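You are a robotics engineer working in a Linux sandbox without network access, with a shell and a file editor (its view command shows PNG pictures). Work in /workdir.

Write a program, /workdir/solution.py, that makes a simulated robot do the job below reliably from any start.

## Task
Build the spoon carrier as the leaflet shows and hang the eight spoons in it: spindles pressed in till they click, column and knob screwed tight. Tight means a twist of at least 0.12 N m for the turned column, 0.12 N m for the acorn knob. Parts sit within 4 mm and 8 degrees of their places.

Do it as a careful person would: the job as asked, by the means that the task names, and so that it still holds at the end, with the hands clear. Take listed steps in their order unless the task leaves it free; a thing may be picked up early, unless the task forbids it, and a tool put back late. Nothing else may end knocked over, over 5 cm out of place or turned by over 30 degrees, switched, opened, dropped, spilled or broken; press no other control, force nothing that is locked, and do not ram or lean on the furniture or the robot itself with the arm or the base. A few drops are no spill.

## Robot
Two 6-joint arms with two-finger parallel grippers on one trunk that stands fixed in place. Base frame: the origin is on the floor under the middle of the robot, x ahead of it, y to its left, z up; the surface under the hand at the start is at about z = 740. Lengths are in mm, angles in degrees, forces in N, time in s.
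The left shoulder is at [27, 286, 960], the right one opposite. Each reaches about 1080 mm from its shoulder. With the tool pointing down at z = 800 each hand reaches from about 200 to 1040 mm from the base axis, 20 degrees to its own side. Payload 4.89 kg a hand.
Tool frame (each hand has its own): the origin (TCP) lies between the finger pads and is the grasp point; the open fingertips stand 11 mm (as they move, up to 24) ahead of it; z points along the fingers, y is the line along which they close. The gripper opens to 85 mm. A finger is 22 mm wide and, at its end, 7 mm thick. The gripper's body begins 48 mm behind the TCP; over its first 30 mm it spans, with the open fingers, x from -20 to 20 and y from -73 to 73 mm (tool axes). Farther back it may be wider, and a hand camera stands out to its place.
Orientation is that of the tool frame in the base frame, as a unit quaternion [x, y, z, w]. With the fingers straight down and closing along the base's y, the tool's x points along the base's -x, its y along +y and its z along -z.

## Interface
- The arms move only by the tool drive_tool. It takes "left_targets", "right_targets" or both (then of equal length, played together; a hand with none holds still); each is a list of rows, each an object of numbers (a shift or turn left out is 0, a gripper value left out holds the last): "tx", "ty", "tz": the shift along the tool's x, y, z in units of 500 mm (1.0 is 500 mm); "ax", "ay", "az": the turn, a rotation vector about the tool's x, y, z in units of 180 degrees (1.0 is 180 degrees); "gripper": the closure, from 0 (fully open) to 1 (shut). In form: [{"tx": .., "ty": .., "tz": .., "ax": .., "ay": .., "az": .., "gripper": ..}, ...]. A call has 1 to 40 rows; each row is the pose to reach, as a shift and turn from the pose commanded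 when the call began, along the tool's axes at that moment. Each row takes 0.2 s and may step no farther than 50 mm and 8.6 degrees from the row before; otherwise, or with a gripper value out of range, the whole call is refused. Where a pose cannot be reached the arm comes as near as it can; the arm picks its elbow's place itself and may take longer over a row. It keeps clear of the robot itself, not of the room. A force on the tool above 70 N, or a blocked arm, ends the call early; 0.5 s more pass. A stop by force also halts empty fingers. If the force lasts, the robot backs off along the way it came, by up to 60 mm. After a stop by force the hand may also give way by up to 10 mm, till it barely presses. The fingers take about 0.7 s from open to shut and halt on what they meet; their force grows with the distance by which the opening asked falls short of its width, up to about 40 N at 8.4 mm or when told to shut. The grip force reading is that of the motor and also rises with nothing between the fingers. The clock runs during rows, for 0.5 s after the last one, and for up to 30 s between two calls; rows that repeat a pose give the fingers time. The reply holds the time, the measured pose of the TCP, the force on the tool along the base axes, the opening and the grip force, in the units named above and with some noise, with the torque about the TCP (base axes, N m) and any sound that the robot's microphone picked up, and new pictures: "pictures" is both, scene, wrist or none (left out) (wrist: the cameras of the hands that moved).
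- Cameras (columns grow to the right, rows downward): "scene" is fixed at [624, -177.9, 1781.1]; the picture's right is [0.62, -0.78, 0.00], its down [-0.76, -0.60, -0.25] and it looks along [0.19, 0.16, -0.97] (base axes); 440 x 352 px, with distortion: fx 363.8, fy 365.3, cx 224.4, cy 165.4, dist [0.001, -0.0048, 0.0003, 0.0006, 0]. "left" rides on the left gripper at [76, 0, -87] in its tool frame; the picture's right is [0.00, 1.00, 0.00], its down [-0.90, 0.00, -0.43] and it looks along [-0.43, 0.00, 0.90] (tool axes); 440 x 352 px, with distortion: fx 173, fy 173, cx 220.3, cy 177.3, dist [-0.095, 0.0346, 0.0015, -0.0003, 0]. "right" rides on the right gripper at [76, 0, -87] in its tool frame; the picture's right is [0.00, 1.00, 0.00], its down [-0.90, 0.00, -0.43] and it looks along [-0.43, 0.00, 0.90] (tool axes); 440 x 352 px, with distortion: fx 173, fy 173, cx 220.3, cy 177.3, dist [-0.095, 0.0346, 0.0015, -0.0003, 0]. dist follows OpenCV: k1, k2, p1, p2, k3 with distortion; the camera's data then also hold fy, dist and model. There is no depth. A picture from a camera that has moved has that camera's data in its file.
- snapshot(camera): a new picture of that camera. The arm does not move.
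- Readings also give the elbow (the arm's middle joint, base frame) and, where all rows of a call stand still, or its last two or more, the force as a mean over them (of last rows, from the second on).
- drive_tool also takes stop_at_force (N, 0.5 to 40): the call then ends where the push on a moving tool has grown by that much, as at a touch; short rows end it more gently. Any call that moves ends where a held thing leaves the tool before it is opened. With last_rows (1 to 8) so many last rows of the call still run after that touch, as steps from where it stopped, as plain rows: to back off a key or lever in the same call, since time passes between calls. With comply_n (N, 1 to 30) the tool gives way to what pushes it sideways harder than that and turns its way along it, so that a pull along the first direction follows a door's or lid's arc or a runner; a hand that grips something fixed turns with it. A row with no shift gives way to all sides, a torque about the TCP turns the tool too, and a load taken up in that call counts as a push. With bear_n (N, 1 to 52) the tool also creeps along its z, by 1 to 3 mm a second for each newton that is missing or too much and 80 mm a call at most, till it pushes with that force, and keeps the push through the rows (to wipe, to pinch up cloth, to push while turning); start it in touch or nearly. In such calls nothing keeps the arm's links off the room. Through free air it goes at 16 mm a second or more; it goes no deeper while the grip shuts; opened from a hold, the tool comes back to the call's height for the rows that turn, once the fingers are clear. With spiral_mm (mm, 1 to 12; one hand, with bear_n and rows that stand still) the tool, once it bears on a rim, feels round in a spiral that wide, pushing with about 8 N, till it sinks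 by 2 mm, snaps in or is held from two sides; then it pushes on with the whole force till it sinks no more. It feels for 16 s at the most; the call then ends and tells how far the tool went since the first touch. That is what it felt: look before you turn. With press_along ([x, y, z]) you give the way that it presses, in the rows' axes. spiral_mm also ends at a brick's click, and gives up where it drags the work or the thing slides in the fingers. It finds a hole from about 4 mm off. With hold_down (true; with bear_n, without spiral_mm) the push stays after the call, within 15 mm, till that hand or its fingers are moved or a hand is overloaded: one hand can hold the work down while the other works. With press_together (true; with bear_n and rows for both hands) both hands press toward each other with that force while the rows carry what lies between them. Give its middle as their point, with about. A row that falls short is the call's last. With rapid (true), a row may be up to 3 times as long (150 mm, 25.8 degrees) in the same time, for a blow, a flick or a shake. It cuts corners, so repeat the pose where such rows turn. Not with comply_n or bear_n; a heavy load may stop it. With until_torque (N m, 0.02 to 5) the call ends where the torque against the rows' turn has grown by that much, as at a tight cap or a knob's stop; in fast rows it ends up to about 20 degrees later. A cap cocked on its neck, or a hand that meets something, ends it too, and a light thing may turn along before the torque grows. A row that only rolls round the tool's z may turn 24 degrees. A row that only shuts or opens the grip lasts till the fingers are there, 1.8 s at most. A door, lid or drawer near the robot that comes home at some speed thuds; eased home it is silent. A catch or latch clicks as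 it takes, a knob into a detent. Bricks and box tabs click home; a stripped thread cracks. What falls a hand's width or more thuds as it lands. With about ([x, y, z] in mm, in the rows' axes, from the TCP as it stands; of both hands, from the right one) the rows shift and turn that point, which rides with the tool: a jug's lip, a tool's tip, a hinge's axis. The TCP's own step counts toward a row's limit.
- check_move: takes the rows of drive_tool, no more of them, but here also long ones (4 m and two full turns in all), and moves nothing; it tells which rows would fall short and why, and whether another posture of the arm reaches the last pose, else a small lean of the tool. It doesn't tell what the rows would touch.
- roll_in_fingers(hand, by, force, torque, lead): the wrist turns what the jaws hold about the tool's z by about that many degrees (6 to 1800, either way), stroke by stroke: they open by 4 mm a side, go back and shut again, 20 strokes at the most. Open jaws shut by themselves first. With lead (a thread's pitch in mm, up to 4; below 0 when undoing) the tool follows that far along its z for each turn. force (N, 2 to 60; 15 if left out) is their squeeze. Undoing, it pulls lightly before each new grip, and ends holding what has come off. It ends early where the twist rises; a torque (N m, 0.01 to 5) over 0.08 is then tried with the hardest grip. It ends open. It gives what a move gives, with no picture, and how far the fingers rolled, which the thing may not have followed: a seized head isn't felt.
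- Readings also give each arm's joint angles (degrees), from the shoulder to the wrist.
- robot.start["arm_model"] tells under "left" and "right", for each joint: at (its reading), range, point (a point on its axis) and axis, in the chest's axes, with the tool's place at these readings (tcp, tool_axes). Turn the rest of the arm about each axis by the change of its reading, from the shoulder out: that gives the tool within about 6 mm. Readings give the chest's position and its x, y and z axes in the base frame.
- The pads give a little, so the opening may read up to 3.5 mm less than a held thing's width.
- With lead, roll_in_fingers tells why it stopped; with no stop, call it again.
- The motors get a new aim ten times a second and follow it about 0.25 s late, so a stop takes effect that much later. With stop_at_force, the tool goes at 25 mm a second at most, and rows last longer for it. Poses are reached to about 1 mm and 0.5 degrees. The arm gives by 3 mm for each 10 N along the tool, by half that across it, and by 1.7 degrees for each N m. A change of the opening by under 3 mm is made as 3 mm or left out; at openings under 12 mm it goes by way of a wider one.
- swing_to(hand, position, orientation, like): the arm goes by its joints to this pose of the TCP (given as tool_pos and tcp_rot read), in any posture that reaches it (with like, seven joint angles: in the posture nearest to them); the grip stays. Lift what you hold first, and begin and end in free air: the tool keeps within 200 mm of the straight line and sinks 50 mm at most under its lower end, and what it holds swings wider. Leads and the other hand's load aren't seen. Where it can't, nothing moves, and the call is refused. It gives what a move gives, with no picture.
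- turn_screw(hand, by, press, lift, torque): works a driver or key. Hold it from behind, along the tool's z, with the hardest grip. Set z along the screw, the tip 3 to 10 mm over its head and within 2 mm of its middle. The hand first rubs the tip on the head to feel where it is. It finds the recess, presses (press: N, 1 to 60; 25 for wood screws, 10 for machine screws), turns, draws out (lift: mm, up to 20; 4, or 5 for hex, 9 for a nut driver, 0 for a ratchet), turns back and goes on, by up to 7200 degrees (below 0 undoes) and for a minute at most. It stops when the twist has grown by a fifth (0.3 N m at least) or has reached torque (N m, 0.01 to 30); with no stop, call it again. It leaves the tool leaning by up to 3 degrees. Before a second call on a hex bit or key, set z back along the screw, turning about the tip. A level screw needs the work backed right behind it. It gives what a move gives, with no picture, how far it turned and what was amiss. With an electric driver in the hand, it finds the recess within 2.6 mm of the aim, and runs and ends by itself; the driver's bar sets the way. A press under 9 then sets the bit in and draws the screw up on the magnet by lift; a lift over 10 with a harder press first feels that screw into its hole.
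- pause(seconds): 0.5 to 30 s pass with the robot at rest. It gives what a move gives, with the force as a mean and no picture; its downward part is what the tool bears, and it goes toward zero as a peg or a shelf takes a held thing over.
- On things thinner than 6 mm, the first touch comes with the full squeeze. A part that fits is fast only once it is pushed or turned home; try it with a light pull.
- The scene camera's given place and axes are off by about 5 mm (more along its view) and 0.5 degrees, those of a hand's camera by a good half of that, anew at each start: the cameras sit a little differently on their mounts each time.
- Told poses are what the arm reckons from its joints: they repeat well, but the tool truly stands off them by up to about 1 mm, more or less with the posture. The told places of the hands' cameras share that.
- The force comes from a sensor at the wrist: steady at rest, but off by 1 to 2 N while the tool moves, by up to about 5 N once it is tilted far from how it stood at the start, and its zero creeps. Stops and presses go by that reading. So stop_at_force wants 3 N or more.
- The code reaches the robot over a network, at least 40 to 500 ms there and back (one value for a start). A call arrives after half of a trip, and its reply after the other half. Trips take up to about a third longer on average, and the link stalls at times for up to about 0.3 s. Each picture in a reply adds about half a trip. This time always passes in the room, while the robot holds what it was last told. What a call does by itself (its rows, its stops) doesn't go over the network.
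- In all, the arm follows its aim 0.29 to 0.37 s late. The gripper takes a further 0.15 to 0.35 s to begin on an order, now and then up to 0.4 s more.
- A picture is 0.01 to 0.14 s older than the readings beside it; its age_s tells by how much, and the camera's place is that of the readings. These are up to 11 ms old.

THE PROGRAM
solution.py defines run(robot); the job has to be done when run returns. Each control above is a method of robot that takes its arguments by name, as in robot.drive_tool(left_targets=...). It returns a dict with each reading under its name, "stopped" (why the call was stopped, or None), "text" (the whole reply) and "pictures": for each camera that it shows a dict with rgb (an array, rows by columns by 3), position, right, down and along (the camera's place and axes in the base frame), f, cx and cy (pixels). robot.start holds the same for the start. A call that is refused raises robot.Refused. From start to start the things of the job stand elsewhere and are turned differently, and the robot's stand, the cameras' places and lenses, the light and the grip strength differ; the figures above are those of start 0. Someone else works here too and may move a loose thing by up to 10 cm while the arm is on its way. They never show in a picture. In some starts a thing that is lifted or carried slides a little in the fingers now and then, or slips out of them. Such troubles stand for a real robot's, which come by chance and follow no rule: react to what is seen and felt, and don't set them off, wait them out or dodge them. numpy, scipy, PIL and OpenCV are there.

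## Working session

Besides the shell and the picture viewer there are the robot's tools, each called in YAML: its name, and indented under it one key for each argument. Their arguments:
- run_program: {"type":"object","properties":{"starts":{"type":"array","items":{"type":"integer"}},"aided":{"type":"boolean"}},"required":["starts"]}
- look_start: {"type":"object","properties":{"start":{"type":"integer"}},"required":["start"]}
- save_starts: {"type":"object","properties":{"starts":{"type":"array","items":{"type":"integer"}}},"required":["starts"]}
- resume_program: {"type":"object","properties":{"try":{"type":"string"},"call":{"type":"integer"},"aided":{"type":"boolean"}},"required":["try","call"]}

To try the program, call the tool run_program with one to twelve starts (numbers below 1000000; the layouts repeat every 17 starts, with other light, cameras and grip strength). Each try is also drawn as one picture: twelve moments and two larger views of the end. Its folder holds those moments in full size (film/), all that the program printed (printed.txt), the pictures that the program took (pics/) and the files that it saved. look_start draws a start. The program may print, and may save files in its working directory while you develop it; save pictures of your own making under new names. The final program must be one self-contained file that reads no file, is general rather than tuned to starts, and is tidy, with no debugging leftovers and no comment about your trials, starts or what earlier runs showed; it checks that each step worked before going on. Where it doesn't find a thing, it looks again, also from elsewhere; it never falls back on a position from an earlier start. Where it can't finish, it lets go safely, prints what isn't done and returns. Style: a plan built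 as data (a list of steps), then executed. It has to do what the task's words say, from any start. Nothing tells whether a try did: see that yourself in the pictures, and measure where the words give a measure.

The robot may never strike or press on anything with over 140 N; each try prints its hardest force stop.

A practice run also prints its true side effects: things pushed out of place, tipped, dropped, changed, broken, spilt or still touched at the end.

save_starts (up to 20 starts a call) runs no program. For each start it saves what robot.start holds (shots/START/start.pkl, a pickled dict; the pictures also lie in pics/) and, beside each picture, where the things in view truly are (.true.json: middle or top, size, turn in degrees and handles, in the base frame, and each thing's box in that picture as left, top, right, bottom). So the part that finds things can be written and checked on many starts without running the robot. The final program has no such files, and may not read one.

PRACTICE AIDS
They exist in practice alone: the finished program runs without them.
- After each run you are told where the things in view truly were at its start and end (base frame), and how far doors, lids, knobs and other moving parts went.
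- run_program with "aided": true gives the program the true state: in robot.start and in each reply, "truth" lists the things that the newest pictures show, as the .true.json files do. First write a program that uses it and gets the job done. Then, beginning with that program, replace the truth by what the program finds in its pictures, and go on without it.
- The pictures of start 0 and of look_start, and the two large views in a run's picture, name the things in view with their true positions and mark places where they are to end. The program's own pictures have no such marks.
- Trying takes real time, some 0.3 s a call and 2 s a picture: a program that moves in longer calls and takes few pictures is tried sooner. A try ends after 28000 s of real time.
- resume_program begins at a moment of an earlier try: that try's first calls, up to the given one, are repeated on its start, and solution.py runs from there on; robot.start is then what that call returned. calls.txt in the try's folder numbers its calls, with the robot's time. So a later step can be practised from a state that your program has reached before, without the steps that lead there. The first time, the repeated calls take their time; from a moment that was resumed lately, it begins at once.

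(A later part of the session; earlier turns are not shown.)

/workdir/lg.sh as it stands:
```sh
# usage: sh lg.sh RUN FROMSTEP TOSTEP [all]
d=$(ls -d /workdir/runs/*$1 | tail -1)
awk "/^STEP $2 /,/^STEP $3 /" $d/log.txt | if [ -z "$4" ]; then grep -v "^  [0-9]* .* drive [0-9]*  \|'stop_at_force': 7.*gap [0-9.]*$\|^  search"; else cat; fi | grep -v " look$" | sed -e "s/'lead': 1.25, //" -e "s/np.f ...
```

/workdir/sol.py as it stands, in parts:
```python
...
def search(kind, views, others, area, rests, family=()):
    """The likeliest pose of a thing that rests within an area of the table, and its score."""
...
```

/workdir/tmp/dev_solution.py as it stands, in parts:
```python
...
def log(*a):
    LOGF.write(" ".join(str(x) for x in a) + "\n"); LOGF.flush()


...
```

```bash
cd /workdir; sh lg.sh 050_start161 5 6 all | head -150
```

```text
STEP 5 press in spindle 1 call 222 cpu 71
 223 608s l drive 15 [914.2 179.5 864.7] lean14 F [-0.2 -0.3 -0.1] Tz0.00 gap 46.5
 224 609s l drive 1 [914.2 179.5 865.1] lean14 F [ 0.2 -0.1 -0.5] Tz0.00 gap 85.1
 226 612s l drive 6 [876.8 235.4 875.8] lean24 F [ 0.4 -0.8 0.6] Tz0.04 gap 85.1
 locate spindle block [924.6 248.3 747.8] tilt 0 0.53 
FIND spindle block 0.53 moved [ 0.6 -1.1 0. ] 0.0deg kid err [1.5 0.6 0.5] tilt 0/0
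PICK spindle left grasp 1 [939.4 148.2 781.5] -> [729.4 42.5 854.5] slotted wheel
 228 617s l drive 12 [932.8 155. 855.7] lean10 F [ 0.1 -1. 0.9] Tz0.02 gap 22.8
CONFIRM spindle block [0.37] kid err [1.5 0.6 0.5] tilt 0/0
 230 618s l drive 2 [934. 155.6 849.3] lean10 F [-0.1 -0.3 1. ] Tz0.02 gap 22.8
 231 621s l drive 11 {sf7} [937.3 149.2 812. ] lean10 F [-0.7 -0.1 1.8] Tz0.03 gap 22.8
 232 622s l drive 1 [937.4 149.3 812. ] lean10 F [-0.6 0.3 1.8] Tz0.01 gap 11.9
 233 624s l drive 7 [937.7 149.2 893.4] lean10 F [-0.3 -0.7 0.4] Tz0.00 gap 11.9
 234 627s l drive 8 [ 727.7 42.5 1005.4] lean10 F [0.5 0.1 0.7] Tz0.01 gap 11.9
CONFIRM slotted wheel [0.81] moved [-0.7 1.3 0. ] 0.6deg err [0.1 1.3 0.5] tilt 0/0 dyaw -0.4
 236 628s l drive 2 [ 726.9 44.6 1005.3] lean10 F [ 0.4 -0.2 0. ] Tz0.02 gap 11.9
 237 630s l drive 5 [726.6 45.3 940.4] lean10 F [ 0.7 -0.2 0.7] Tz0.01 gap 11.9
 238 632s l drive 12 {sf4} [727.1 45. 925.6] lean10 F [-0.1 -1.2 0. ] Tz0.04 gap 11.9 STOP 8 : force
 239 650s l drive 2 {'bear_n': 8, 'press_along': [0.17098044865733975, 0.007457945253038854, 0.9852461952372804], 'spiral_mm': 4} [724.6 44.4 918.9] lean10 F [ 4.2 -4.7 7.7] Tz0.03 gap 11.9
 TEXT ['=[-3.0, -0.4, -1.2]']
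 240 651s l drive 2 [724.5 45.1 919.7] lean10 F [ 3.6 -3. 5.4] Tz0.03 gap 11.9
 241 652s l drive 5 {sf4} [724.5 45.1 920.1] lean10 F [ 2.5 -1.7 4.1] Tz0.01 gap 11.9 STOP 4 : force
SETTLE True [-2.3 0. 0.6]
 242 654s l drive 7 {'bear_n': 20} [725. 45.4 915.9] lean11 F [ 1.8 -2.1 19.8] Tz0.05 gap 11.9
 243 655s l drive 2 [724.7 45. 916.6] lean10 F [ 4.4 -1.7 8.8] Tz0.03 gap 11.9
 244 657s l drive 7 {'bear_n': 32} [724.6 45.4 899.4] lean11 F [ 1.3 -0.8 19.1] Tz0.03 gap 12.9
 245 658s l drive 2 [723.6 45.8 901.2] lean10 F [ 1.9 -1.8 2.9] Tz0.06 gap 12.9
 246 660s l drive 7 {'bear_n': 44} [724.7 45.5 889.1] lean11 F [-3.8 -0.2 42.6] Tz0.03 gap 12.9
 247 662s l drive 2 [724.8 45.4 889.3] lean10 F [ 0.5 -1.1 15.6] Tz0.03 gap 12.9
 248 664s l drive 10 [725.9 45. 998. ] lean9 F [-0.5 -1. -0.3] Tz0.03 gap 12.9
 249 665s l drive 1 [ 726.9 45.4 1005.4] lean10 F [ 0. -0.7 -0.3] Tz0.00 gap 12.9
 250 666s l drive 2 [ 726.9 45.2 1005.2] lean10 F [ 0.1 -0.2 0.2] Tz0.00 gap 12.9
CONFIRM slotted wheel [0.84] moved [0.3 0.2 0. ] 0.9deg err [0.4 0.5 0.5] tilt 0/0 dyaw -0.3
 252 668s l drive 2 [ 727.1 44.4 1005.1] lean10 F [ 0.2 -0.6 0.1] Tz0.02 gap 12.9
 253 669s l drive 5 [726.9 44.6 941. ] lean10 F [-0.5 -0.7 1.3] Tz0.02 gap 12.9
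 254 672s l drive 12 {sf4} [727. 44.7 913. ] lean10 F [ 0.4 -0.8 1.1] Tz0.03 gap 12.9
SETTLE False [-0. 0. -6.5]
 255 674s l drive 7 {'bear_n': 20} [727. 44.7 895.9] lean10 F [-3.9 1.2 18.2] Tz0.04 gap 12.9
 256 676s l drive 2 [726.8 44.7 895.4] lean10 F [-1.4 0.1 4.7] Tz0.03 gap 12.9
 257 678s l drive 9 [ 726.9 44.8 1003.8] lean10 F [ 0. -0.5 -0.6] Tz0.02 gap 12.9
 258 679s l drive 2 [ 729.9 43.5 1005.6] lean10 F [-0.7 -0.5 -0.4] Tz0.02 gap 12.9
CONFIRM slotted wheel [0.81] moved [-0.3 -0.5 0. ] 0.5deg err [0.2 1. 0.5] tilt 0/0 dyaw 0.2
 260 680s l drive 2 [ 730.6 41.9 1006. ] lean10 F [ 0.2 -0.3 0.4] Tz0.00 gap 12.9
 261 682s l drive 5 [729.8 43.8 939.5] lean10 F [-0.4 -0.2 1.1] Tz0.03 gap 12.9
 262 685s l drive 12 {sf4} [729.7 43.5 912.9] lean10 F [ 0.1 -0.1 0.5] Tz0.00 gap 12.9
SETTLE False [-0.3 0.4 -6.6]
 263 687s l drive 7 {'bear_n': 20} [730.7 43.1 896.2] lean10 F [-3. 1.2 18.5] Tz0.03 gap 12.9
 264 688s l drive 2 [730.4 43.3 896.3] lean10 F [ 2.1 -1.3 4.4] Tz0.04 gap 12.9
 265 691s l drive 9 [ 729.8 43.2 1003.6] lean10 F [ 0. -0.7 -0.3] Tz0.02 gap 12.9
 266 692s l drive 2 [ 723.7 45.5 1005. ] lean10 F [ 0.1 -0.3 0.5] Tz0.02 gap 12.9
CONFIRM slotted wheel [0.81] moved [-0.1 0.5 0. ] 0.2deg err [0.1 0.5 0.5] tilt 0/0 dyaw 0.1
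 268 693s l drive 2 [ 723.2 46.6 1004.9] lean10 F [ 0.5 -0.7 0.2] Tz0.01 gap 12.9
 269 695s l drive 5 [723.9 46.6 940.8] lean10 F [-0.6 -0.8 0.8] Tz0.04 gap 12.9
 270 698s l drive 12 {sf4} [723.9 46.5 912.9] lean10 F [ 0.1 -0.8 1.4] Tz0.05 gap 12.9
SETTLE False [ 0.4 0.1 -6.6]
 271 700s l drive 7 {'bear_n': 20} [724.8 46.2 889.1] lean10 F [ 2.3 -1.3 10.7] Tz0.03 gap 12.9
 272 701s l drive 2 [724.1 46.6 890.8] lean10 F [ 2.1 -1.4 0.5] Tz0.04 gap 12.9
 273 704s l drive 10 [ 723.7 45.9 1005.7] lean10 F [0. 0.3 0.4] Tz0.01 gap 12.9
TROUBLE the spindle didn't go into its place < mount carry place
 274 706s l drive 9 [936.6 148.1 893.4] lean10 F [ 0. -0.6 0.7] Tz0.02 gap 12.9
CONFIRM spindle block [0.52] kid err [1.5 0.6 0.5] tilt 0/0
 276 708s l drive 2 [938.1 146.5 894.8] lean10 F [-0.6 -0.5 -0.5] Tz-0.01 gap 12.9
 277 710s l drive 5 [937.4 147.7 831.7] lean10 F [-0.2 0. 0.1] Tz0.00 gap 12.9
 278 712s l drive 11 {sf4} [937.6 147.6 804.9] lean10 F [0.2 0. 0.2] Tz0.01 gap 12.9
SETTLE False [ 0.1 0.4 -7.1]
 279 715s l drive 8 [937.2 146.7 893.8] lean10 F [ 0. -0.5 -0.7] Tz-0.02 gap 12.9
 280 716s l drive 2 [937.3 146.7 893.8] lean10 F [-0.5 -0.4 -0.4] Tz-0.02 gap 12.9
CONFIRM spindle block [0.51] kid err [1.5 0.6 0.5] tilt 0/0
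 282 717s l drive 2 [937.7 147.9 893.8] lean10 F [-0.2 -0.6 -0.7] Tz-0.01 gap 12.9
 283 719s l drive 5 [937.7 148.2 832.7] lean10 F [ 0. 0.2 -0.3] Tz0.00 gap 12.9
 284 722s l drive 12 {sf4} [937.3 147.9 804.7] lean10 F [-0.2 -0.7 0.1] Tz0.01 gap 12.9
SETTLE False [-0.2 0.7 -7.3]
 285 724s l drive 8 [937.7 147. 894.3] lean10 F [-0.2 -0.5 -0.4] Tz0.01 gap 12.9
 286 725s l drive 2 [940.6 148.3 893.4] lean10 F [-0.6 -1. -0.4] Tz0.01 gap 12.9
CONFIRM spindle block [0.5] kid err [1.5 0.6 0.5] tilt 0/0
 288 726s l drive 2 [940.3 148.5 894.6] lean10 F [-0.3 -0.9 -0.5] Tz0.02 gap 12.9
 289 728s l drive 5 [940.6 148.5 832. ] lean10 F [ 0.3 -0.7 0.7] Tz0.03 gap 12.9
 290 731s l drive 12 {sf4} [940.7 148.7 804.8] lean10 F [-0.1 -0.4 0.3] Tz0.00 gap 12.9
SETTLE False [ 0.1 -0.1 -7.2]
 291 734s l drive 8 [940.4 148.8 893.8] lean10 F [-0.4 -1. 0.1] Tz-0.02 gap 12.9
 292 735s l drive 2 [934.5 145.9 894.2] lean10 F [-0.1 -0.3 -0.1] Tz0.01 gap 12.9
CONFIRM spindle block [0.51] kid err [1.5 0.6 0.5] tilt 0/0
 294 736s l drive 2 [934.5 145.9 894.2] lean10 F [-0.3 -0.6 0. ] Tz0.02 gap 12.9
 295 738s l drive 5 [934.4 145.2 831.3] lean10 F [ 0.1 -0.5 0.2] Tz0.01 gap 12.9
 296 740s l drive 11 {sf4} [934.2 145.6 805.3] lean10 F [-0.1 -0.2 0.4] Tz0.03 gap 12.9
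SETTLE False [-0.1 -0.1 -6.7]
 297 742s l drive 1 [934.2 145.6 805.4] lean10 F [-0.1 -0.1 0.3] Tz0.03 gap 25.7
 298 743s l drive 4 [927.2 141.9 849.5] lean10 F [-0.5 -0.7 -0.6] Tz0.01 gap 25.7
 299 746s l drive 8 [750.4 66.7 963.6] lean11 F [0.1 0.4 0.9] Tz0.01 gap 25.7
 300 747s l drive 1 [750.6 66.9 963.2] lean11 F [ 0. -0.3 1. ] Tz0.01 gap 85.1
 302 750s l drive 9 [698.6 -22.2 950.6] lean31 F [-1.2 -0.4 -1.6] Tz-0.10 gap 85.1
 locate slotted wheel [689.1 56.5 865.5] tilt 0 0.85 
FIND slotted wheel 0.85 moved [0.1 0. 0. ] 0.6deg err [0.1 0.5 0.5] tilt 0/0 dyaw -0.4
 304 755s l drive 18 [886.9 97.3 838.1] lean15 F [ 0.4 -0.3 -0.4] Tz0.03 gap 85.1
 306 758s l drive 9 [907.6 114.3 859. ] lean24 F [-0.6 -0.9 0.5] Tz0.04 gap 85.1
 308 762s l drive 20 [934.3 145.4 868.8] lean33 F [-0.6 -0.9 -1.9] Tz-0.01 gap 85.1
 locate spindle [881.6 159.9 763. ] tilt 90 0.14 
 310 768s l drive 13 [893. 148.8 857.6] lean24 F [ 0.1 -1. -1.4] Tz0.00 gap 85.1
 locate spindle [1052.7 145.5 799.4] tilt 132 0.17 
 312 772s l drive 8 [917.8 215.1 886.2] lean20 F [-1.1 -0.5 2.5] Tz0.06 gap 85.1
 locate spindle [812.2 43.9 877.6] tilt 109 0.18 
 314 779s l drive 20 [ 743.2 265.5 1006.1] lean8 F [-0.4 -0.7 0.6] Tz-0.01 gap 85.1
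 316 783s l drive 15 [ 810.3 286.2 1012.1] lean22 F [-0.7 -1. -0.8] Tz-0.04 gap 85.1
 318 786s l drive 9 [ 768.8 138.3 1038. ] lean10 F [ 0.4 -0.4 0. ] Tz0.03 gap 85.1
 320 791s l drive 21 [788.2 192.4 987.7] lean12 F [-0.9 -0.7 1.6] Tz0.05 gap 85.1
 321 794s l drive 13 [797.4 222.6 960. ] lean22 F [-1.1 -0.8 2.5] Tz0.08 gap 85.1
 323 798s l drive 13 [ 428.2 517.8 1058.4] lean0 F [-0.2 -0.7 -0.4] Tz0.00 gap 85.1
 324 798s l drive 1 [ 430.7 520.4 1060.5] lean0 F [-1.2 -0.3 -0.2] Tz-0.01 gap 85.1
 325 801s r drive 11 [ 736.7 -305.5 1003.1] lean8 F [0. 0. 0.4] Tz-0.02 gap 42.9
 326 803s r drive 1 [ 736.6 -305.5 1003.2] lean8 F [-0.1 -0.1 0. ] Tz-0.03 gap 85.1
 328 807s r drive 15 [ 807.8 -268. 1024.1] lean22 F [0.1 1. 0. ] Tz-0.02 gap 85.1
 330 810s r drive 9 [ 792.3 -135.9 1044.9] lean10 F [-0.4 0.2 -0.2] Tz0.01 gap 85.1
 332 814s r drive 21 [ 786.2 -177.1 988.1] lean12 F [-0.8 0. 0.1] Tz-0.03 gap 85.1
 333 818s r drive 13 [ 782.8 -199.6 955.9] lean22 F [-0.6 -0.1 0.9] Tz-0.03 gap 85.1
 locate spindle [1097.6 160.2 747. ] tilt 90 0.45 
 335 826s r drive 13 [ 429.6 -519.7 1061. ] lean0 F [ 0.4 -0.1 0.3] Tz-0.02 gap 85.1
 336 831s l drive 19 [1050.7 202.7 860.9] lean36 F [-0.6 -0.5 -0.6] Tz0.05 gap 85.1
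 338 834s l drive 15 [1030.3 227.5 838.6] lean27 F [-0.3 -1. 1.8] Tz0.09 gap 85.1
 340 836s l drive 6 [1013.2 162.4 847.7] lean31 F [-0.3 -1. -1.4] Tz0.05 gap 85.1
 locate spindle [1096.9 159.7 747. ] tilt 90 0.47 
FIND spindle 0.49 moved [160.8 13.2 -27.8] 103.5deg err [197.9 -29.3 -34. ] tilt 90/0
PICK spindle left grasp 1 [946.4 262. 781.5] -> [728.8 44.4 854.5] slotted wheel
 342 849s l drive 21 [951.9 248.9 886.4] lean12 F [-0.1 -0.3 0.4] Tz0.02 gap 22.8
 343 851s l drive 6 [938.2 267. 854.7] lean10 F [-0.2 0. 1.1] Tz0.03 gap 22.8
CONFIRM spindle block [0.58] kid err [1.5 0.6 0.5] tilt 0/0
 345 853s l drive 2 [939. 267.2 850.1] lean10 F [-0.2 -0.3 0.4] Tz0.01 gap 22.8
 346 856s l drive 11 {sf7} [944.5 263.4 812.2] lean10 F [ 0. -0.5 0.8] Tz0.00 gap 22.8
 347 858s l drive 1 [944.6 263.4 812.1] lean10 F [ 0. -0.4 1.2] Tz0.01 gap 12.5
 348 860s l drive 7 [944.5 263.6 894.1] lean10 F [-0.1 -0.4 0.3] Tz0.01 gap 12.5
 349 862s l drive 9 [ 726.3 46.8 1006.5] lean10 F [ 0.1 0.5 -0.5] Tz-0.01 gap 12.5
CONFIRM slotted wheel [0.82] moved [-0. 0.2 0. ] 0.1deg err [0.1 0.7 0.5] tilt 0/0 dyaw -0.3
 351 864s l drive 2 [ 727.4 44.9 1005.3] lean10 F [-0.4 0. -0.6] Tz0.01 gap 12.5
 352 865s l drive 5 [726.4 45.7 940.9] lean10 F [-0.6 -0.4 0.5] Tz0.01 gap 12.5
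 353 868s l drive 12 {sf4} [727.3 45.4 920.7] lean10 F [-0.1 -0.4 2.3] Tz0.05 gap 12.5 STOP 11 : force
SETTLE True [ 0.6 -0.2 1.1]
 354 870s l drive 7 {'bear_n': 20} [726.9 44.6 918. ] lean11 F [ 0.6 -0.6 18.5] Tz0.03 gap 12.5
 355 871s l drive 2 [727.1 44.4 918.7] lean10 F [ 2.4 -0.8 6.8] Tz0.00 gap 12.5
 356 873s l drive 7 {'bear_n': 32} [727.1 44.4 899.2] lean11 F [ 1.2 -0.1 18.6] Tz0.00 gap 12.9
 357 874s l drive 2 [726.4 44.9 900.1] lean10 F [ 2.6 -0.3 0.8] Tz0.00 gap 12.9
 358 876s l drive 7 {'bear_n': 44} [727.3 44.7 888.8] lean11 F [-4.2 2.1 42.5] Tz0.02 gap 12.9
 359 877s l drive 2 [727.3 44.7 889. ] lean10 F [ 1.3 -0.2 15.2] Tz0.03 gap 12.9
 360 880s l drive 10 [726.5 46.2 997.8] lean10 F [-0.1 -0.5 -0.9] Tz0.02 gap 12.9
 361 881s l drive 1 [ 726.9 45.3 1005.4] lean10 F [ 0.3 -0.1 0. ] Tz-0.01 gap 12.9
 362 882s l drive 2 [ 726.5 46.3 1006.3] lean10 F [ 0.4 -0.1 -0.3] Tz0.00 gap 12.9
CONFIRM slotted wheel [0.8] moved [ 0.1 -0.1 0. ] 0.1deg err [0.1 0.6 0.5] tilt 0/0 dyaw -0.2
 364 883s l drive 2 [ 727. 45. 1005.] lean10 F [-0.1 0.1 0.2] Tz-0.03 gap 12.9
 365 885s l drive 5 [726.9 45.9 941.5] lean10 F [-0.5 -0.2 0.7] Tz0.01 gap 12.9
 366 888s l drive 12 {sf4} [726.2 45.4 912.1] lean10 F [-0.2 0.3 0.5] Tz-0.02 gap 12.9
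SETTLE False [-0.6 -0.2 -7.5]
 367 890s l drive 7 {'bear_n': 20} [727.3 45.1 889.1] lean11 F [-2.1 -0.3 17.2] Tz0.03 gap 12.9
```

```bash
cd /workdir; cat src/d_parts.py
```

```text
# ---------------------------------------------------------------- the things

@dataclass
class Layer:
    """What is seen of one material: the outline of convex pieces, or small spots."""
    material: str
    pieces: list = field(default_factory=list)
    spots: np.ndarray = None
    weight: float = 1.0


@dataclass
class Grasp:
    """The tool's pose in a part's frame, the width gripped and the opening to come with.

    Only a firm grasp will do for setting the part into the carrier.
    """
    pose: np.ndarray
    width: float
    opening: float
    cost: float = 0
    firm: bool = True


@dataclass(eq=False)
class Kind:
    """A sort of thing.

    solids: upright blocks that contain it (half length, half width, radius around them, bottom, top; x, y if not 0).
    slack: how far a fit may shift and turn it at rest; sure: the score from which it counts as seen.
    rests: its poses above a point of the table; period: the turn after which it looks the same (0: any).
    """
    name: str
    layers: list
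    solids: list
    slack: tuple
    sure: float
    rests: list = field(default_factory=lambda: [pose()])
    period: float = 0
    grasps: list = field(default_factory=list)

    def __post_init__(self):
        self.material = self.layers[0].material
        self.pieces = [piece for layer in self.layers for piece in layer.pieces]
        points = np.concatenate(self.pieces)
        self.points = points[np.unique((points // 11).astype(int), axis=0, return_index=True)[1]]
        self.length = points[:, 2].max()
        self.middle = shift(Z, self.length / 2)
        self.size = norm(points - at(self.middle)).max()
        self.slender = self.length > 2 * norm(points[:, :2]).max()
        self.turns = turn(Z, np.arange(0, 360, self.period or 15))


@dataclass(eq=False)
class Thing:
    """A thing where it was last known to be; one that stands in another moves with it."""
    kind: Kind
    local: np.ndarray
    holder: object = None
    lost: bool = False
    seen_by: set = field(default_factory=set)

    @property
    def pose(self):
        return self.local if self.holder is None else self.holder.pose @ self.local

    @property
    def middle(self):
        return at(self.pose @ self.kind.middle)

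    @property
    def root(self):
        return self.holder.root if isinstance(self.holder, Thing) else self

    def put(self, T, holder=None, lost=False):
        self.local, self.holder, self.lost = T if holder is None else inverse(holder.pose) @ T, holder, lost


@dataclass(eq=False)
class Seat:
    """A place for a part in a holder, or on the table if there is none.

    The part comes in from rise above it, can first touch at depth above it, and is in within play of it.
    Once let go, it slides on down by sink.
    """
    holder: Thing
    local: np.ndarray
    rise: float = 40
    depth: float = 8
    play: float = 20
    sink: float = 0

    @property
    def pose(self):
        return self.local if self.holder is None else self.holder.pose @ self.local

    @property
    def in_carrier(self):
        return self.holder is not None and self.holder.root.kind is FOOT


def distance(things, points, far):
    """From each point to the nearest of the things, up to far."""
    flat = points.reshape(-1, 3)
    out, far = np.full(len(flat), np.inf), np.broadcast_to(far, points.shape[:-1]).ravel()
    low = flat[:, 2] - far
    for thing in things:
        T = thing.pose
        near = np.flatnonzero(low < apply(T, thing.kind.points)[:, 2].max() + 10)
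        near = near[norm(flat[near] - thing.middle) < thing.kind.size + far[near]]
        if not len(near):
            continue
        local = (flat[near] - at(T)) @ T[:3, :3]
        for length, width, radius, bottom, top, *centre in thing.kind.solids:
            beside = (norm((np.abs(local[:, :2] - (centre or 0)) - (length, width)).clip(0)) - radius).clip(0)
            over = np.maximum(bottom - local[:, 2], local[:, 2] - top).clip(0)
            out[near] = np.minimum(out[near], np.hypot(beside, over))
    return np.minimum(out, far).reshape(points.shape[:-1])


def lathe(*profile, squash=1.0):
    """The convex pieces of a turned body from its (height, radius) pairs."""
    count = 4 * int(max(4, max(r for _, r in profile) / 6))
    return [np.concatenate([ring(r, s, count) for s, r in np.linspace(a, b, 2 + int(abs(b[0] - a[0]) / 12))])
            * [squash, 1, 1] for a, b in zip(profile, profile[1:])]


def slab(xs, ys, zs):
    """A box as one convex piece, with points along its edges."""
    limits = (xs, ys, zs)
    return [np.concatenate([corners(*[np.linspace(*r, 2 + int((r[1] - r[0]) / 10)) if i == k else r
                                      for i, r in enumerate(limits)]) for k in range(3)])]


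def moved(pieces, *poses):
    return [apply(T, piece) for T in poses for piece in pieces]


def circles(radii, height, start):
    return np.concatenate([ring(r, height, 8, start) for r in radii])


def lying(height, length):
    """The rest of a thing on its side, with its -x up."""
    return shift(Z, height) @ turn(Y, 90) @ shift(Z, -length / 2)


def grasp(tilt, height, width, ahead, aside=0, room=16, **more):
    """The part's axis, at height, passes through (aside, 0, ahead) of a tool that leans from it by tilt."""
    return Grasp(shift(Z, height) @ turn(Y, tilt) @ DOWN @ pose((-aside, 0, -ahead)), width, width + room, **more)


def side_grasps(height, width, depth, cost, firm=False):
    """Grasps of a lying part with fingers that reach only depth below its axis, if need be with their corners."""
    holds = []
    for tilt, sign in itertools.product((35, 46, 58, 72, 88, 108, 128, 145), (-1, 1)):
        sine, cosine = np.sin(np.radians(tilt)), np.cos(np.radians(tilt))
        aside = max(11 - (depth - min(0.6 * depth, 3) * sine) / abs(cosine), 0)
        ahead = fingertip(width) - (depth - (11 - aside) * abs(cosine)) / sine
        holds.append(grasp(tilt * sign, height, width, ahead, aside * np.sign(sign * cosine), room=10 + depth / 2,
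                           cost=cost + abs(tilt - 55) / 30 + aside / 4, firm=firm))
    return holds


def askew(holds, height, angle):
    """The same grasps of a lying part, turned either way about the vertical."""
    turns = shift(Z, height) @ turn(X, [-angle, angle]) @ shift(Z, -height)
    return [replace(hold, pose=T @ hold.pose, cost=hold.cost + 8) for hold in holds for T in turns]


def either_way(holds):
    """The grasps, and the same ones with the hand's camera on the other side."""
    return holds + [replace(hold, pose=hold.pose @ turn(Z, 180), cost=hold.cost + 4) for hold in holds]


def hub_grasps(*tilts):
    return [grasp(t, 12 + abs(t) / 33, 30, 23.7, -np.clip(t / 2, -9, 9), cost=abs(t - tilts[0]) / 15) for t in tilts]


FOOT = Kind(
    "foot",
    [Layer("walnut", lathe((7.5, 58.6), (12.5, 58.6)) + lathe((12.5, 20), (36, 20))),
     Layer("paper", lathe((36, 4), (52, 4)), weight=0.5)],
    solids=[(0, 0, 62, 0, 14), (0, 0, 20, 0, 36), (0, 0, 4, 0, 52)], slack=(4, 4, 0, 0, 0, 0), sure=0.27,
    grasps=[grasp(t, 29, 40, 12, -4 * np.sign(t), room=20, cost=abs(t) / 30) for t in (0, 15, 28, 40, -15, -28)])

COLUMN = Kind(
    "column",
    [Layer("walnut", lathe((0, 15), (9, 15), (15, 11), (22, 12.5), (31, 13.3), (40, 12.8), (52, 10.5), (62, 9.5),
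                           (66, 11), (68, 10), (76, 15), (79, 15), (79, 7), (141, 7), (141, 5.2), (162, 5.2))),
     Layer("paper", lathe((162, 4), (177, 4)), weight=0.2)],
    solids=[(0, 0, 15, 0, 79), (0, 0, 7, 79, 141), (0, 0, 5, 141, 177)], slack=(12, 4, 5, 0, 5, 4), sure=0.22,
    rests=[lying(15, 177), lying(28, 177)],  # On the table, or across one of the discs.
    grasps=[hold for height, width, cost in ((34, 27, 0), (102, 14, 1), (152, 10.5, 6), (170, 9, 8), (6, 30, 6))
            for depth in (12.5, 7.5)
            for hold in side_grasps(height, width, depth, cost + 0.5 * (12.5 - depth), firm=height == 34)])

SLOTTED = Kind(
    "slotted wheel",
    [Layer("walnut", lathe((0, 82.5), (10, 82.5)) + lathe((10, 15), (22, 15))),
     Layer("brass", spots=circles((60, 68, 76), 10.5, 22.5))],
    solids=[(0, 0, 83, 0, 10), (0, 0, 15, 0, 22)], slack=(4, 4, 0, 0, 0, 7), sure=0.33, period=45,
    grasps=hub_grasps(33, 27, 42, 0))

SMALL = Kind(
    "small wheel",
    [Layer("walnut", lathe((0, 52), (10, 52)) + lathe((10, 15), (22, 15))),
     Layer("brass", spots=circles((28, 44), 10.5, 0))],
    solids=[(0, 0, 52, 0, 10), (0, 0, 15, 0, 22)], slack=(4, 4, 0, 0, 0, 7), sure=0.33, period=45,
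    grasps=hub_grasps(0, 14, 28, -14))

SPINDLE = Kind(
    "spindle",
    [Layer("boxwood", lathe((0, 4.5), (10, 4.5), (10, 6.5), (14, 5.5), (24, 7), (38, 4.5), (44, 6.5), (48, 4.5),
                            (52, 6.2), (58, 6.2), (61, 5), (61, 3.1), (66, 3.1), (69, 1.5)))],
    solids=[(0, 0, 6.5, 0, 61), (0, 0, 3, 61, 69)], slack=(4, 3, 0, 0, 0, 7), sure=0.21, rests=[lying(7, 69)],
    grasps=[grasp(t, 52, 12.5, 12.5, room=10, cost=abs(t) / 20) for t in (0, -10, 10, -20, 20, -30)]
    + side_grasps(50, 12.5, 5.5, 1) + side_grasps(24, 14, 5.5, 2) + side_grasps(10, 13, 5.5, 5)
    + [Grasp(shift(Z, 34.5) @ turn(X, 90) @ pose((aside, 0, 4.5 - fingertip(68))), 68, 80, 10 + abs(aside) / 3, False)
       for aside in (0, -7, 7)])

KNOB = Kind(
    "knob",
    [Layer("boxwood", lathe((0, 12), (4, 12), (4, 8.5), (6, 8.5), (12.5, 13.5), (21.5, 13.5), (30, 8.8), (34, 2),
                            (38, 2)))],
    solids=[(0, 0, 13.6, 0, 29), (0, 0, 6, 29, 38)], slack=(4, 4, 0, 0, 0, 15), sure=0.22,
    rests=[pose(), lying(13.3, 38)],
    grasps=[grasp(t, 17, 27, 15, cost=abs(t) / 15) for t in (0, 15, -15)]
    + side_grasps(17, 27, 11.5, 0) + side_grasps(17, 27, 7, 3) + askew(side_grasps(17, 27, 8, 3), 17, 20))

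BOWL = np.concatenate([ring(r, 0, 20)[:, [2, 0, 1]] * (1, 16.2, 21.8) + (8.2 * np.sqrt(1 - r * r) - 5.7, 0, 108.7)
                       for r in (1, 0.85, 0.55)])

# The hollow faces the spoon's -x. Fingers slide off the bowl's back, so they take the bowl only from that side.
SPOON = Kind(
    "spoon",
    [Layer("boxwood", slab((-2.3, 2.3), (-6.3, 6.3), (1, 86)) + slab((-2.3, 2.3), (-10.5, 10.5), (86, 90)) + [BOWL])],
    solids=[(0, 4, 2.4, 0, 86), (0, 12, 4.1, 86, 130, -1.7, 0)], slack=(5, 3, 0, 0, 0, 4), sure=0.24, period=360,
    rests=[lying(2.5, 130), shift(Z, 4.3) @ turn(Y, -1.5) @ lying(0, 130) @ turn(Z, 180)],
    grasps=either_way([grasp(t, 108, 31, 12, 2, room=13, cost=abs(t + 5) / 20) for t in (-5, 6, -14, -22, -30, -38)]
                      + [replace(hold, pose=shift(X, -4.5) @ hold.pose)
                         for hold in side_grasps(109, 31, 6, 2, firm=True) if hold.pose[0, 2] > 0]
                      + side_grasps(20, 12.5, 2, 3) + side_grasps(66, 12.5, 2, 3)))

BLOCK = Kind(
    "spindle block", [Layer("pine", slab((-120, 120), (-41.5, 41.5), (0, 15.5)))],
    solids=[(120, 42, 0, 0, 16), (0, 0, 5, 0, 28, -80, 0)], slack=(4, 4, 0, 0, 0, 3), sure=0.22, period=180)

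RACK = Kind(
    "spoon rack",
    [Layer("cherry", slab((-48, 48), (-120.3, 120.3), (0, 109)) + slab((-55.5, 55.5), (-120.3, 120.3), (0, 10)))],
    solids=[(49, 121, 0, 0, 109), (56, 121, 0, 0, 10)], slack=(4, 4, 0, 0, 0, 3), sure=0.17, period=180)

LEAFLET = Kind(
    "leaflet",
    [Layer("paper", slab((0, 3), (-210, 210), (0, 40)), weight=0.3),
     Layer("paper", slab((0, 3), (-210, 210), (0, 300)))],
    solids=[(4, 212, 0, 0, 310)], slack=(5, 35, 0, 0, 0, 2), sure=0.2, rests=[turn(Y, 30)], period=180)

DISCS = (FOOT, SLOTTED, SMALL)

# Grasps of mounted parts. The column's top is too thin to be twisted tight by, so its belly is taken for that.
FROM_ABOVE = {COLUMN: grasp(0, 135, 14, 14, room=20), KNOB: KNOB.grasps[0], SPINDLE: SPINDLE.grasps[0]}
BY_THE_BELLY = grasp(62, 33, 26.5, 10, room=20)
EIGHTHS = np.arange(8) * 45.0

# For each part: its holder in the carrier, its seats there, and their rise, depth and play.
ASSEMBLY = {
    COLUMN: (FOOT, [shift(Z, 41)], 32, 11, 4),
    SLOTTED: (FOOT, [shift(Z, 114.5)], 120, 98, 14),
    SPINDLE: (SLOTTED, pose(ring(41.5, 0, 8, 22.5)), 86, 10, 4.5),
    SMALL: (SLOTTED, [shift(Z, 61)], 60, 37, 4),
    KNOB: (FOOT, [shift(Z, 207)], 28, 6, 3),
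    SPOON: (SLOTTED, turn(Z, EIGHTHS) @ pose((-68.3, 0, -76)), 106, 86, 15),
}

# The same for the parts that come standing in a holder; a spoon's hollow faces its -x.
SUPPLY = {
    SPINDLE: (BLOCK, pose(corners([-15, 23, 61, 99], [-21, 21], [7])), 82, 9, 4),
    SPOON: (RACK, pose(corners([-26.5, 29.5], [-84, -28, 28, 84], [24])), 108, 85, 15),
}
```

```bash
cd /workdir; sh lg.sh 050_start161 5 6 all | grep -n "PICK\|bear_n\|SETTLE\|TEXT\|TROUBLE\|heard\|snap" | head -70; cat dev.py | head -150
```

```text
7:PICK spindle left grasp 1 [939.4 148.2 781.5] -> [729.4 42.5 854.5] slotted wheel
19: 239 650s l drive 2 {'bear_n': 8, 'press_along': [0.17098044865733975, 0.007457945253038854, 0.9852461952372804], 'spiral_mm': 4} [724.6 44.4 918.9] lean10 F [ 4.2 -4.7 7.7] Tz0.03 gap 11.9
20: TEXT ['=[-3.0, -0.4, -1.2]']
23:SETTLE True [-2.3 0. 0.6]
24: 242 654s l drive 7 {'bear_n': 20} [725. 45.4 915.9] lean11 F [ 1.8 -2.1 19.8] Tz0.05 gap 11.9
26: 244 657s l drive 7 {'bear_n': 32} [724.6 45.4 899.4] lean11 F [ 1.3 -0.8 19.1] Tz0.03 gap 12.9
28: 246 660s l drive 7 {'bear_n': 44} [724.7 45.5 889.1] lean11 F [-3.8 -0.2 42.6] Tz0.03 gap 12.9
37:SETTLE False [-0. 0. -6.5]
38: 255 674s l drive 7 {'bear_n': 20} [727. 44.7 895.9] lean10 F [-3.9 1.2 18.2] Tz0.04 gap 12.9
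46:SETTLE False [-0.3 0.4 -6.6]
47: 263 687s l drive 7 {'bear_n': 20} [730.7 43.1 896.2] lean10 F [-3. 1.2 18.5] Tz0.03 gap 12.9
55:SETTLE False [ 0.4 0.1 -6.6]
56: 271 700s l drive 7 {'bear_n': 20} [724.8 46.2 889.1] lean10 F [ 2.3 -1.3 10.7] Tz0.03 gap 12.9
59:TROUBLE the spindle didn't go into its place < mount carry place
65:SETTLE False [ 0.1 0.4 -7.1]
72:SETTLE False [-0.2 0.7 -7.3]
79:SETTLE False [ 0.1 -0.1 -7.2]
86:SETTLE False [-0.1 -0.1 -6.7]
122:PICK spindle left grasp 1 [946.4 262. 781.5] -> [728.8 44.4 854.5] slotted wheel
135:SETTLE True [ 0.6 -0.2 1.1]
136: 354 870s l drive 7 {'bear_n': 20} [726.9 44.6 918. ] lean11 F [ 0.6 -0.6 18.5] Tz0.03 gap 12.5
138: 356 873s l drive 7 {'bear_n': 32} [727.1 44.4 899.2] lean11 F [ 1.2 -0.1 18.6] Tz0.00 gap 12.9
140: 358 876s l drive 7 {'bear_n': 44} [727.3 44.7 888.8] lean11 F [-4.2 2.1 42.5] Tz0.02 gap 12.9
149:SETTLE False [-0.6 -0.2 -7.5]
150: 367 890s l drive 7 {'bear_n': 20} [727.3 45.1 889.1] lean11 F [-2.1 -0.3 17.2] Tz0.03 gap 12.9
158:SETTLE False [-0.2 0. -6.8]
159: 375 903s l drive 7 {'bear_n': 20} [730.6 45.1 895.9] lean11 F [-3.4 1.8 18.2] Tz0.03 gap 13.2
167:SETTLE False [ 0.1 -0. -6.6]
168: 383 916s l drive 7 {'bear_n': 20} [724.8 48.1 895.5] lean11 F [ 1.5 -0.8 18.9] Tz0.04 gap 13.2
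172:TROUBLE the spindle didn't go into its place < mount carry place
178:SETTLE False [ 0.7 -0.3 -6.5]
185:SETTLE False [-0.2 0.4 -7.2]
192:SETTLE False [-1. 0.2 -6.5]
199:SETTLE False [-0.1 -0.2 -6.7]
216:PICK spindle left grasp 0 [904.5 264.6 781.5] -> [729.3 45.7 854.5] slotted wheel
228:SETTLE True [ 0.4 -0.3 0.8]
229: 440 1018s l drive 7 {'bear_n': 20} [732.4 44.9 918.1] lean1 F [ 4.5 -1.6 20. ] Tz-0.01 gap 11.9 HEARD snap


# ================================================================ DEVELOPMENT WRAPPER
import pickle, time, traceback, os, contextlib, io
np.set_printoptions(precision=1, suppress=True, linewidth=200)
LOGF = None
STATE = dict(n=0, truth=None, clock=0)
TRUE_NAME = {"foot": "round foot", "column": "turned column", "knob": "acorn knob", "slotted wheel": "slotted wheel",
             "small wheel": "small wheel", "spindle": "turned spindle", "spoon": "boxwood spoon"}
KINDS = {k.name: k for k in (LEAFLET, RACK, BLOCK, SLOTTED, SMALL, FOOT, COLUMN, KNOB, SPINDLE, SPOON)}


def log(*a):
    LOGF.write(" ".join(str(x) for x in a) + "\n"); LOGF.flush()


class Capped(Exception): pass


class Proxy:
    def __init__(s, robot):
        s.r, s.start, s.Refused = robot, robot.start, robot.Refused

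    def __getattr__(s, name):
        def f(**k):
            STATE["n"] += 1
            try:
                rep = getattr(s.r, name)(**k)
            except s.r.Refused as e:
                log(" ", STATE["n"], name, "REFUSED", e); raise
            h = k.get("hand") or k.get("camera") or ("left" if "left_targets" in k else "right")
            if rep.get("truth") is not None: STATE["truth"] = rep["truth"]
            opt = {a: b for a, b in k.items() if "targets" not in a and a not in ("hand", "camera")}
            rows = k.get(h + "_targets")
            if name != "snapshot":
                q = Rotation.from_quat(rep[h + "_tcp_rot"]).as_matrix()
                log(" ", STATE["n"], f"{rep['clock']:.0f}s", h[0], name[:5], len(rows) if rows else "", opt or "", np.array(rep[h + "_tool_pos"]),
                    f"lean{slant(-q[:, 2]):.0f}", "F", np.array(rep[h + "_wrist_force"]), f"Tz{rep[h + '_ft_torque'][2]:.2f}", "gap", rep[h + "_finger_gap"],
                    *(["STOP", rep["stopped"]] if rep["stopped"] else []), *(["HEARD", rep["heard"]] if rep.get("heard") else []),
                    *(["rolled", rep.get("fingers rolled")] if name == "roll_in_fingers" else []))
                STATE["clock"] = rep["clock"]
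                if rep["clock"] > CAP: raise Capped()
                extra = [l for l in rep["text"].split("\n") if l.split(":")[0] not in rep and "joints allow" not in l and l != rep["stopped"] and not l.startswith("stopped")]
                extra += [f"{a}={b}" for a, b in rep.items() if not a.startswith(("left_", "right_", "chest")) and a not in ("text", "pictures", "clock", "stopped", "truth", "heard", "fingers rolled", "strokes") and "joints allow" not in a and not a.startswith("stopped in")]
                if extra: log("     TEXT", extra)
            return rep
        return f


def dump_world(world):
    ix = lambda h: None if h is None else world.things.index(h) if isinstance(h, Thing) else h.name
    return dict(things=[(t.kind.name, t.local.copy(), ix(t.holder), t.lost, False, t.pose.copy()) for t in world.things],
                front=world.front, site=world.site)


def error(thing):
    tr = STATE["truth"]
    if not tr: return ""
    tr = tr["things"] if isinstance(tr, dict) else tr
    if thing.kind in (BLOCK, RACK):
        kids = [t for t in CELL.world.things if t.holder is thing]
        return "kid " + error(kids[0]) if kids else ""
    c = [t for t in tr if t["name"] == TRUE_NAME.get(thing.kind.name)]
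    if not c: return "(no truth)"
    t = min(c, key=lambda t: norm(thing.middle - t["centre"]))
    out = f"err {thing.middle - t['centre']} tilt {slant(thing.pose[:3, 2]):.0f}/{t['tilt']}"
    if thing.kind is SPOON: out += f" yaw {bearing(thing.pose[:3, 0]):.0f},{bearing(thing.pose[:3, 2]):.0f}/{t['yaw']} xz {thing.pose[2, 0]:.1f}"
    if thing.kind.period == 45: out += f" dyaw {wrap(bearing(thing.pose[:3, 0]) - t['yaw'], 45):.1f}"
    return out


def instrument():
    g = globals()
    _look, _fit = Arm.look, fit
    scores = []

    def look(arm):
        v = _look(arm)
        pickle.dump(dict(pic={k: x for k, x in v.picture.items() if k != "rgb"}, png=cv2.imencode(".png", v.picture["rgb"])[1], hand=arm.name, tool=v.tool, gap=arm.gap, trim=arm.trim,
                         colour=arm.table_colour, truth=STATE["truth"], world=dump_world(arm.world)), open(f"v{STATE['n']:04d}.pkl", "wb"))
        log(" ", STATE["n"], "look")
        return v
    Arm.look = look

    def fit2(*a, **k):
        r = _fit(*a, **k); scores.append(round(r[1], 2)); return r
    g["fit"] = fit2

    def traced(name, thing_of, show_scores=True):
        f = g[name]

        def w(*a, **k):
            th = thing_of(*a); before = th.pose.copy(); scores.clear()
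            try:
                return f(*a, **k)
            finally:
                d = inverse(before) @ th.pose
                log(name.upper(), th.kind.name, scores if show_scores else max(scores or [0]), "moved", th.middle - at(before @ th.kind.middle),
                    f"{norm(rotation_vector(d)):.1f}deg", error(th))
        g[name] = w
    traced("confirm", lambda w, t, *a: t)
    traced("find", lambda c, t, *a: t, False)
    _locate = locate

    def locate2(w, th, *a):
        r = _locate(w, th, *a); log("  locate", th.kind.name, at(r[1] @ th.kind.middle), f"tilt {slant(r[1][:3, 2]):.0f} {r[0]:.2f}", "seat" if r[2] else "")
        if th.kind is SPOON and th.holder is None: log("    facing", "down" if r[1][2, 0] > .5 else "up" if r[1][2, 0] < -.5 else "side")
        pass; return r
    g["locate"] = locate2
    _pick = pick

    def pick2(arm, m):
        log("PICK", m.part.kind.name, arm.name, "grasp", [x is m.grasp for x in m.part.kind.grasps].index(True), m.part.middle, "->", at(m.seat.pose), m.seat.holder and m.seat.holder.kind.name)
        return _pick(arm, m)
    g["pick"] = pick2
    _settle = settle

    def settle2(arm, tool, seat):
        r = _settle(arm, tool, seat); log("SETTLE", r, at(arm.pose) - at(tool)); return r
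    g["settle"] = settle2
    _drag = drag

    def drag2(cell, part):
        before = part.middle; log("DRAG", part.kind.name, before); _drag(cell, part); log("DRAGGED to", part.middle)
    g["drag"] = drag2
    _twist = twist

    def twist2(*a):
        r = _twist(*a); log("TWIST", r); return r
    g["twist"] = twist2
    _init = Trouble.__init__

    def init(s, *a):
        _init(s, *a); log("TROUBLE", *a, "<", " ".join(f.name for f in traceback.extract_stack()[-8:-1] if f.name not in ("w", "f")))
    Trouble.__init__ = init


def dropper(cell, seed):
    """practice only: opens the fingers at a random moment of chosen carries, to exercise the recovery"""
    rng = np.random.default_rng(seed)
    plan = {k: set(rng.choice(8 if k in ("spindle", "spoon") else 1, n, replace=False).tolist()) if n >= 1 else set(np.flatnonzero(rng.random(2) < (n, n / 2)).tolist()) for k, n in DROPS.items()} if rng.random() < DROP_SHARE else {}
    log("DROPPLAN", plan)
    g = globals(); _pick, _call, _mount = pick, Arm.call, mount
    count, fuse = {}, [None]

    def pick3(arm, m):
        k = m.part.kind.name; n = count.get(k, 0)
        fresh = m.part.holder is not None or m.part.kind not in SUPPLY
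        count[k] = n + fresh
        fuse[0] = rng.uniform(0.4, 4.2) if fresh and n in plan.get(k, ()) else None
```

```bash
cd /workdir; cat > tmp/p1.py <<'EOF'
import re,glob,collections,sys
rows=[]
for d in sorted(glob.glob('runs/0[3-5]*_start*')):
    try: L=open(d+'/log.txt').read().split('\n')
    except: continue
    cur=None; out=[]
    for l in L:
        m=re.match(r'PICK (\S+(?: wheel)?) (\w+) grasp (\d+).*\] (.*)$',l)
        if m:
            cur=dict(g=int(m[3]),h=m[2][0],ev=[]) if m[1]=='spindle' and 'slotted' in m[4] else None
            if cur: out.append(cur)
            continue
        if l.startswith('STEP') or l.startswith('TROUBLE'): cur=None
        if cur is None: continue
        if l.startswith('SETTLE'): cur['ev'].append('S' if 'True' in l else 's')
        m=re.search(r"'bear_n': (20|32|44)",l)
        if m: cur['ev'].append(m[1])
        if 'HEARD' in l and 'snap' in l: cur['ev'].append('!')
    if out: print(d[5:], ' '.join(f"{c['h']}{c['g']}:{''.join(c['ev'])}" for c in out))
EOF
python tmp/p1.py | cut -c1-170 | tail -110
```

```text
032_start83 l0:S20! l0:!S l0: l0:S20! l0: l0:S20! l0:S2032! l0: l0:S20! l3:S20! l3:S20!
032_start85 l1:!S l0:!S l0: l0: l0:S20! l0:S20! l1: l0: l1:S20! l1:S20!
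032_start86 l0:S2032! l0: l0: l0:S2032! l0: l0: l0:S20! l0: l0:S20! l1:S20! l3:S20! l3:S2032! l5: l3:S20!
032_start87 l0:S2032! l0:S20! l0:!S l0:S20! l0: l0: l0:S203244s20s20s20 l0: l0:S20! l0:S20! l3:S20!
032_start88 l0:!S l0:S20! l0:S20! l0: l0:S20! l0:S20! l0: l0: l0:S20!
032_start89 l1: l0:S20! l0:S20! l0:S20! l0:S2032! l0: l1:S20! l1:!S l1: l0:S20! l3:S20!
032_start90 l0: l0:S203244s20s20s20 l0:S20! l0: l0:S20! l0:!S l0:S20! l0: l0: l0:S20! l3:S20! l3:S20! l3:S20!
032_start91 l1: l1: l0:S20! l0:!S l0:S20! l0:S20! l1:S20! l0:S20! l3: l3:S2032! l3:S20!
032_start92 l1:S20! l0:S20! l0: l0:S20! l0: l0:S20! l1: l1:S20! l1:S20! l3:S20! l3:S20!
032_start93 l1:S20! l0:S20! l0:S20! l0: l0: l1:S20! l1:S20! l1: l1:S203244! l3:S203244s20s20s20 l5:S203244s20s20s20 l3:S203244s20s20s20 l3:S20! l3:S20!
032_start94 l0:!S l0: l0: l0: l1:S20! l1:S20! l0:!S l1:S20! l3:S20! l3:!S l3:S20!
034_start107 l0:S20! l0: l0:S2032! l0: l0: l0: l0:S20! l0: l0:!S l3:S20! l0:S20! l3:S2032! l3:S20!
034_start108 l1:S20! l0: l0:s20S20! l0: l0: l0: l0:S20! l0: l0:S20! l1:S20! l0:S2032! l3:S20! l3:S20!
034_start109 l1:S20! l0:S20! l0: l0: l0: l0: l0: l0:S20! l0:S20! l1:S20! l1:S20! l3:S20!
034_start110 l1:S20! l0:S20! l0:S20! l0: l0: l0: l0: l0: l0:S20! l1:S20! l1:S20! l3:S20!
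034_start111 l0:S20! l0:S20! l0:S20! l0: l0: l0: l0: l0: l1:S20! l1:S20! l3:!S l3: l3: l3:S20!
034_start113 l0:S20! l0: l0: l0: l0: l0:S2032! l0: l0: l0:!S l0:!S l0:S20! l0:S20! l3:S20!
034_start114 l0: l0: l0: l0:S20! l0: l0: l0:S20! l0:S20! l0:S2032! l0:S20! l0:S20! l0:S20! l3:!S
034_start115 l0: l0:!S l0: l0:S20! l0: l0:S2032! l0: l0: l0:S20! l0:!S l3:S20! l3:S20! l3:S20!
034_start116 l0: l0:S20! l0:S20! l0: l0: l0: l0: l0: l0:S20! l0:S2032! l0:S203244! l0:S20! l3:S20!
034_start117 l0: l0: l0:S20! l0:S20! l0:S20! l0: l0: l0: l0: l0:S20! l0:S20! l0:S20! l3:S20! l3:S20!
034_start118 l0: l0:S20! l0:!S l0: l0: l0:S20! l0: l0: l0:!S l1:S2032! l1:S20! l3:S2032!
040_start112 l0:S20! l0:S20! l0:
040_start5012 l0:S20! l0:!S l0:S20! l0:S20! l0:S20! l0:!S l0:S20! l3:S2032!
040_start5031 l0:S2032! l0:S20! l0:S20! l0:S20! l0:S20! l1:S20! l1:S20! l3:S20!
040_start5061 l0:!S l0:!S l0:S20! l0:S20! l0:S20! l0: l0:S20! l0:S20! l3:S20!
040_start5066 l1:S20! l0:S20! l0:!S l0:S20! l0:S20! l1:S20! l1:S20! l3:S20!
040_start5089 l1:!S l0:S20! l0:S2032! l0:S20! l0:S20! l1:S20! l1:S2032! l3:S20!
040_start5091 l1:S20! l0:S20! l0:S20! l0:S20! l0:S20! l1:S20! l1:S203244! l3:!S
040_start5096 l0:!S l0:S20! l0:S2032! l0:S20! l0:S20! l0:S20! l0:S20! l3:!S
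041_start119 l1:!S l0:S2032! l0:S20! l0:S20! l0:S20! l1:S20! l1:S20! l3:S20!
041_start120 l0:S20! l0:S20! l0:S20! l0:S20! l0:S20! l0:S203244! l1:S20! l3:S2032!
041_start121 l0:S20! l0:S20! l0:!S l0:!S l0:S20! l0:S2032! l0:S20! l3:S20!
041_start122 l0:S2032! l0:S20! l0:S2032! l0:S20! l0:S20! l0:S2032! l0:S20! l3:S20!
041_start123 l1:S20! l0:S20! l0:S2032! l0:S20! l0:S20! l1:S20! l1:S20! l3:S20!
041_start125 l1:S20! l0:S20! l0:S2032! l0:!S l0:S2032! l1:S20! l1:S20! l3:S20!
041_start126 l1:S20! l0:S20! l0:S20! l0:S2032! l0:S20! l0:S20! l1:S20! l3:S20!
041_start127 l1:S20! l0:S20! l0:S203244! l0:S20! l0:S20! l1:S203244! l1:!S l3:S20!
041_start129 l0:S2032! l0:!S l0:S20! l0:S20! l0:S20! l0:S20! l0:S20! l3:S20!
041_start130 l1:S20! l0:S20! l0:S20! l0:S20! l0:S20! l0:S20! l0:S203244! l3:S20!
043_start132 l0:S2032! l0:!S l0:S203244! l0:S20! l0:S20! l0:S20! l0:S20! l3:!S
043_start143 l1:S20! l0:S20! l0:S20! l0:S20! l0:S20! l1:!S l1:S20! l3:S20!
043_start144 l1:S20! l0:S20! l0:S20! l0:S20! l0:S20! l1:S20! l1:S20! l3:S20!
049_start112 l0:S2032! l0:S20! l0:S20! l0:S20! l0:S20! l0:S2032! l0:S20! l3:S20!
049_start147 l0:!S l0:!S l0:S2032! l0:S20! l0:S20! l1:S20! l0:S20! l3:S20!
049_start148 l0:S20! l0:S20! l0:S20! l0:S20! l0:!S l0:S20! l0:S20! l3:!S
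049_start149 l0:!S l0:!S l0:S2032! l0:S20! l0:!S l0:S20! l0:S20! l3:S20!
049_start150 l0:S20! l0:S20! l0:S20! l0:S20! l0:S20! l0:S20! l0:S20! l3:S20!
049_start151 l0:S20! l0:S20! l0:S20! l0:S20! l0:S20! l0:S2032! l0:S20! l3:S20!
049_start152 l0:S20! l0:S20! l0:S2032! l0:S20! l0:S20! l1:S20! l1:S20! l3:S20!
049_start153 l1:S2032! l0:S20! l0:!S l0:S20! l0:S20! l1:S20! l1:S20! l3:S20!
049_start154 l0:S20! l0:S2032! l0:S20! l0:!S l0:!S l0:S20! l1:!S l3:S20!
049_start155 l0:S20! l0:S20! l0:S20! l0:S2032! l0:S20! l0:S20! l0:S20! l3:S20!
049_start156 l0:S2032! l0:!S l0:S20! l0:S20! l0:S20! l0:S20! l0: l0:S20! l3:S2032!
049_start157 l1:!S l0:S2032! l0:S20! l0:S20! l0:S20! l1:S203244! l1:S20! l3:S20!
050_start151 l0:S2032! l0:S20! l0:S20! l0:S203244! l0:S20! l0:S2032! l0:S20! l3:S20!
050_start158 l0:!S l0:!S l0:S20! l0:S2032! l0: l0: l0:S2032! l0:S20! l3:S20! l3:S20!
050_start159 l1:S20! l0:S20! l0:S20! l0:S20! l0:!S l1:S20! l1:S20! l3:S20!
050_start160 l1:S20! l0:S20! l0:S20! l0:S20! l0:S20! l1:S2032! l1:S20! l3:S20!
050_start161 l1:S203244s20s20s20 l1:S203244s20s20s20 l0:S20! l0:S20! l0:S20! l1:S2032! l1:S20! l3:S20! l3:S2032!
050_start162 l0:!S l0:S2032! l0:S20! l0:S2032! l0:S20! l1:S20! l1:S20! l3:S20!
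050_start163 l0:S20! l0:!S l0:S20! l0:S20! l0:S20! l0:S20! l0:S20! l3:!S
050_start164 l0:S20! l0:S20! l0:S20! l0:S20! l0:S20! l1:S20! l0:S20! l3:S20!
050_start165 l0:!S l0:!S l0:S20! l0:S20! l0:S20! l0:S20! l0:S20! l3:!S
050_start166 l0:S20! l0:S20! l0:S20! l0:S20! l0: l0:!S l0:S20! l0:S20! l3:!S
050_start167 l0:S2032! l0:S20! l0:S20! l0:S20! l0:S20! l0:S20! l0:!S l3:S20!
050_start168 l0:S20! l0:S20! l0:S20! l0:!S l0:!S l0:!S l0:S20! l3:S20!
```

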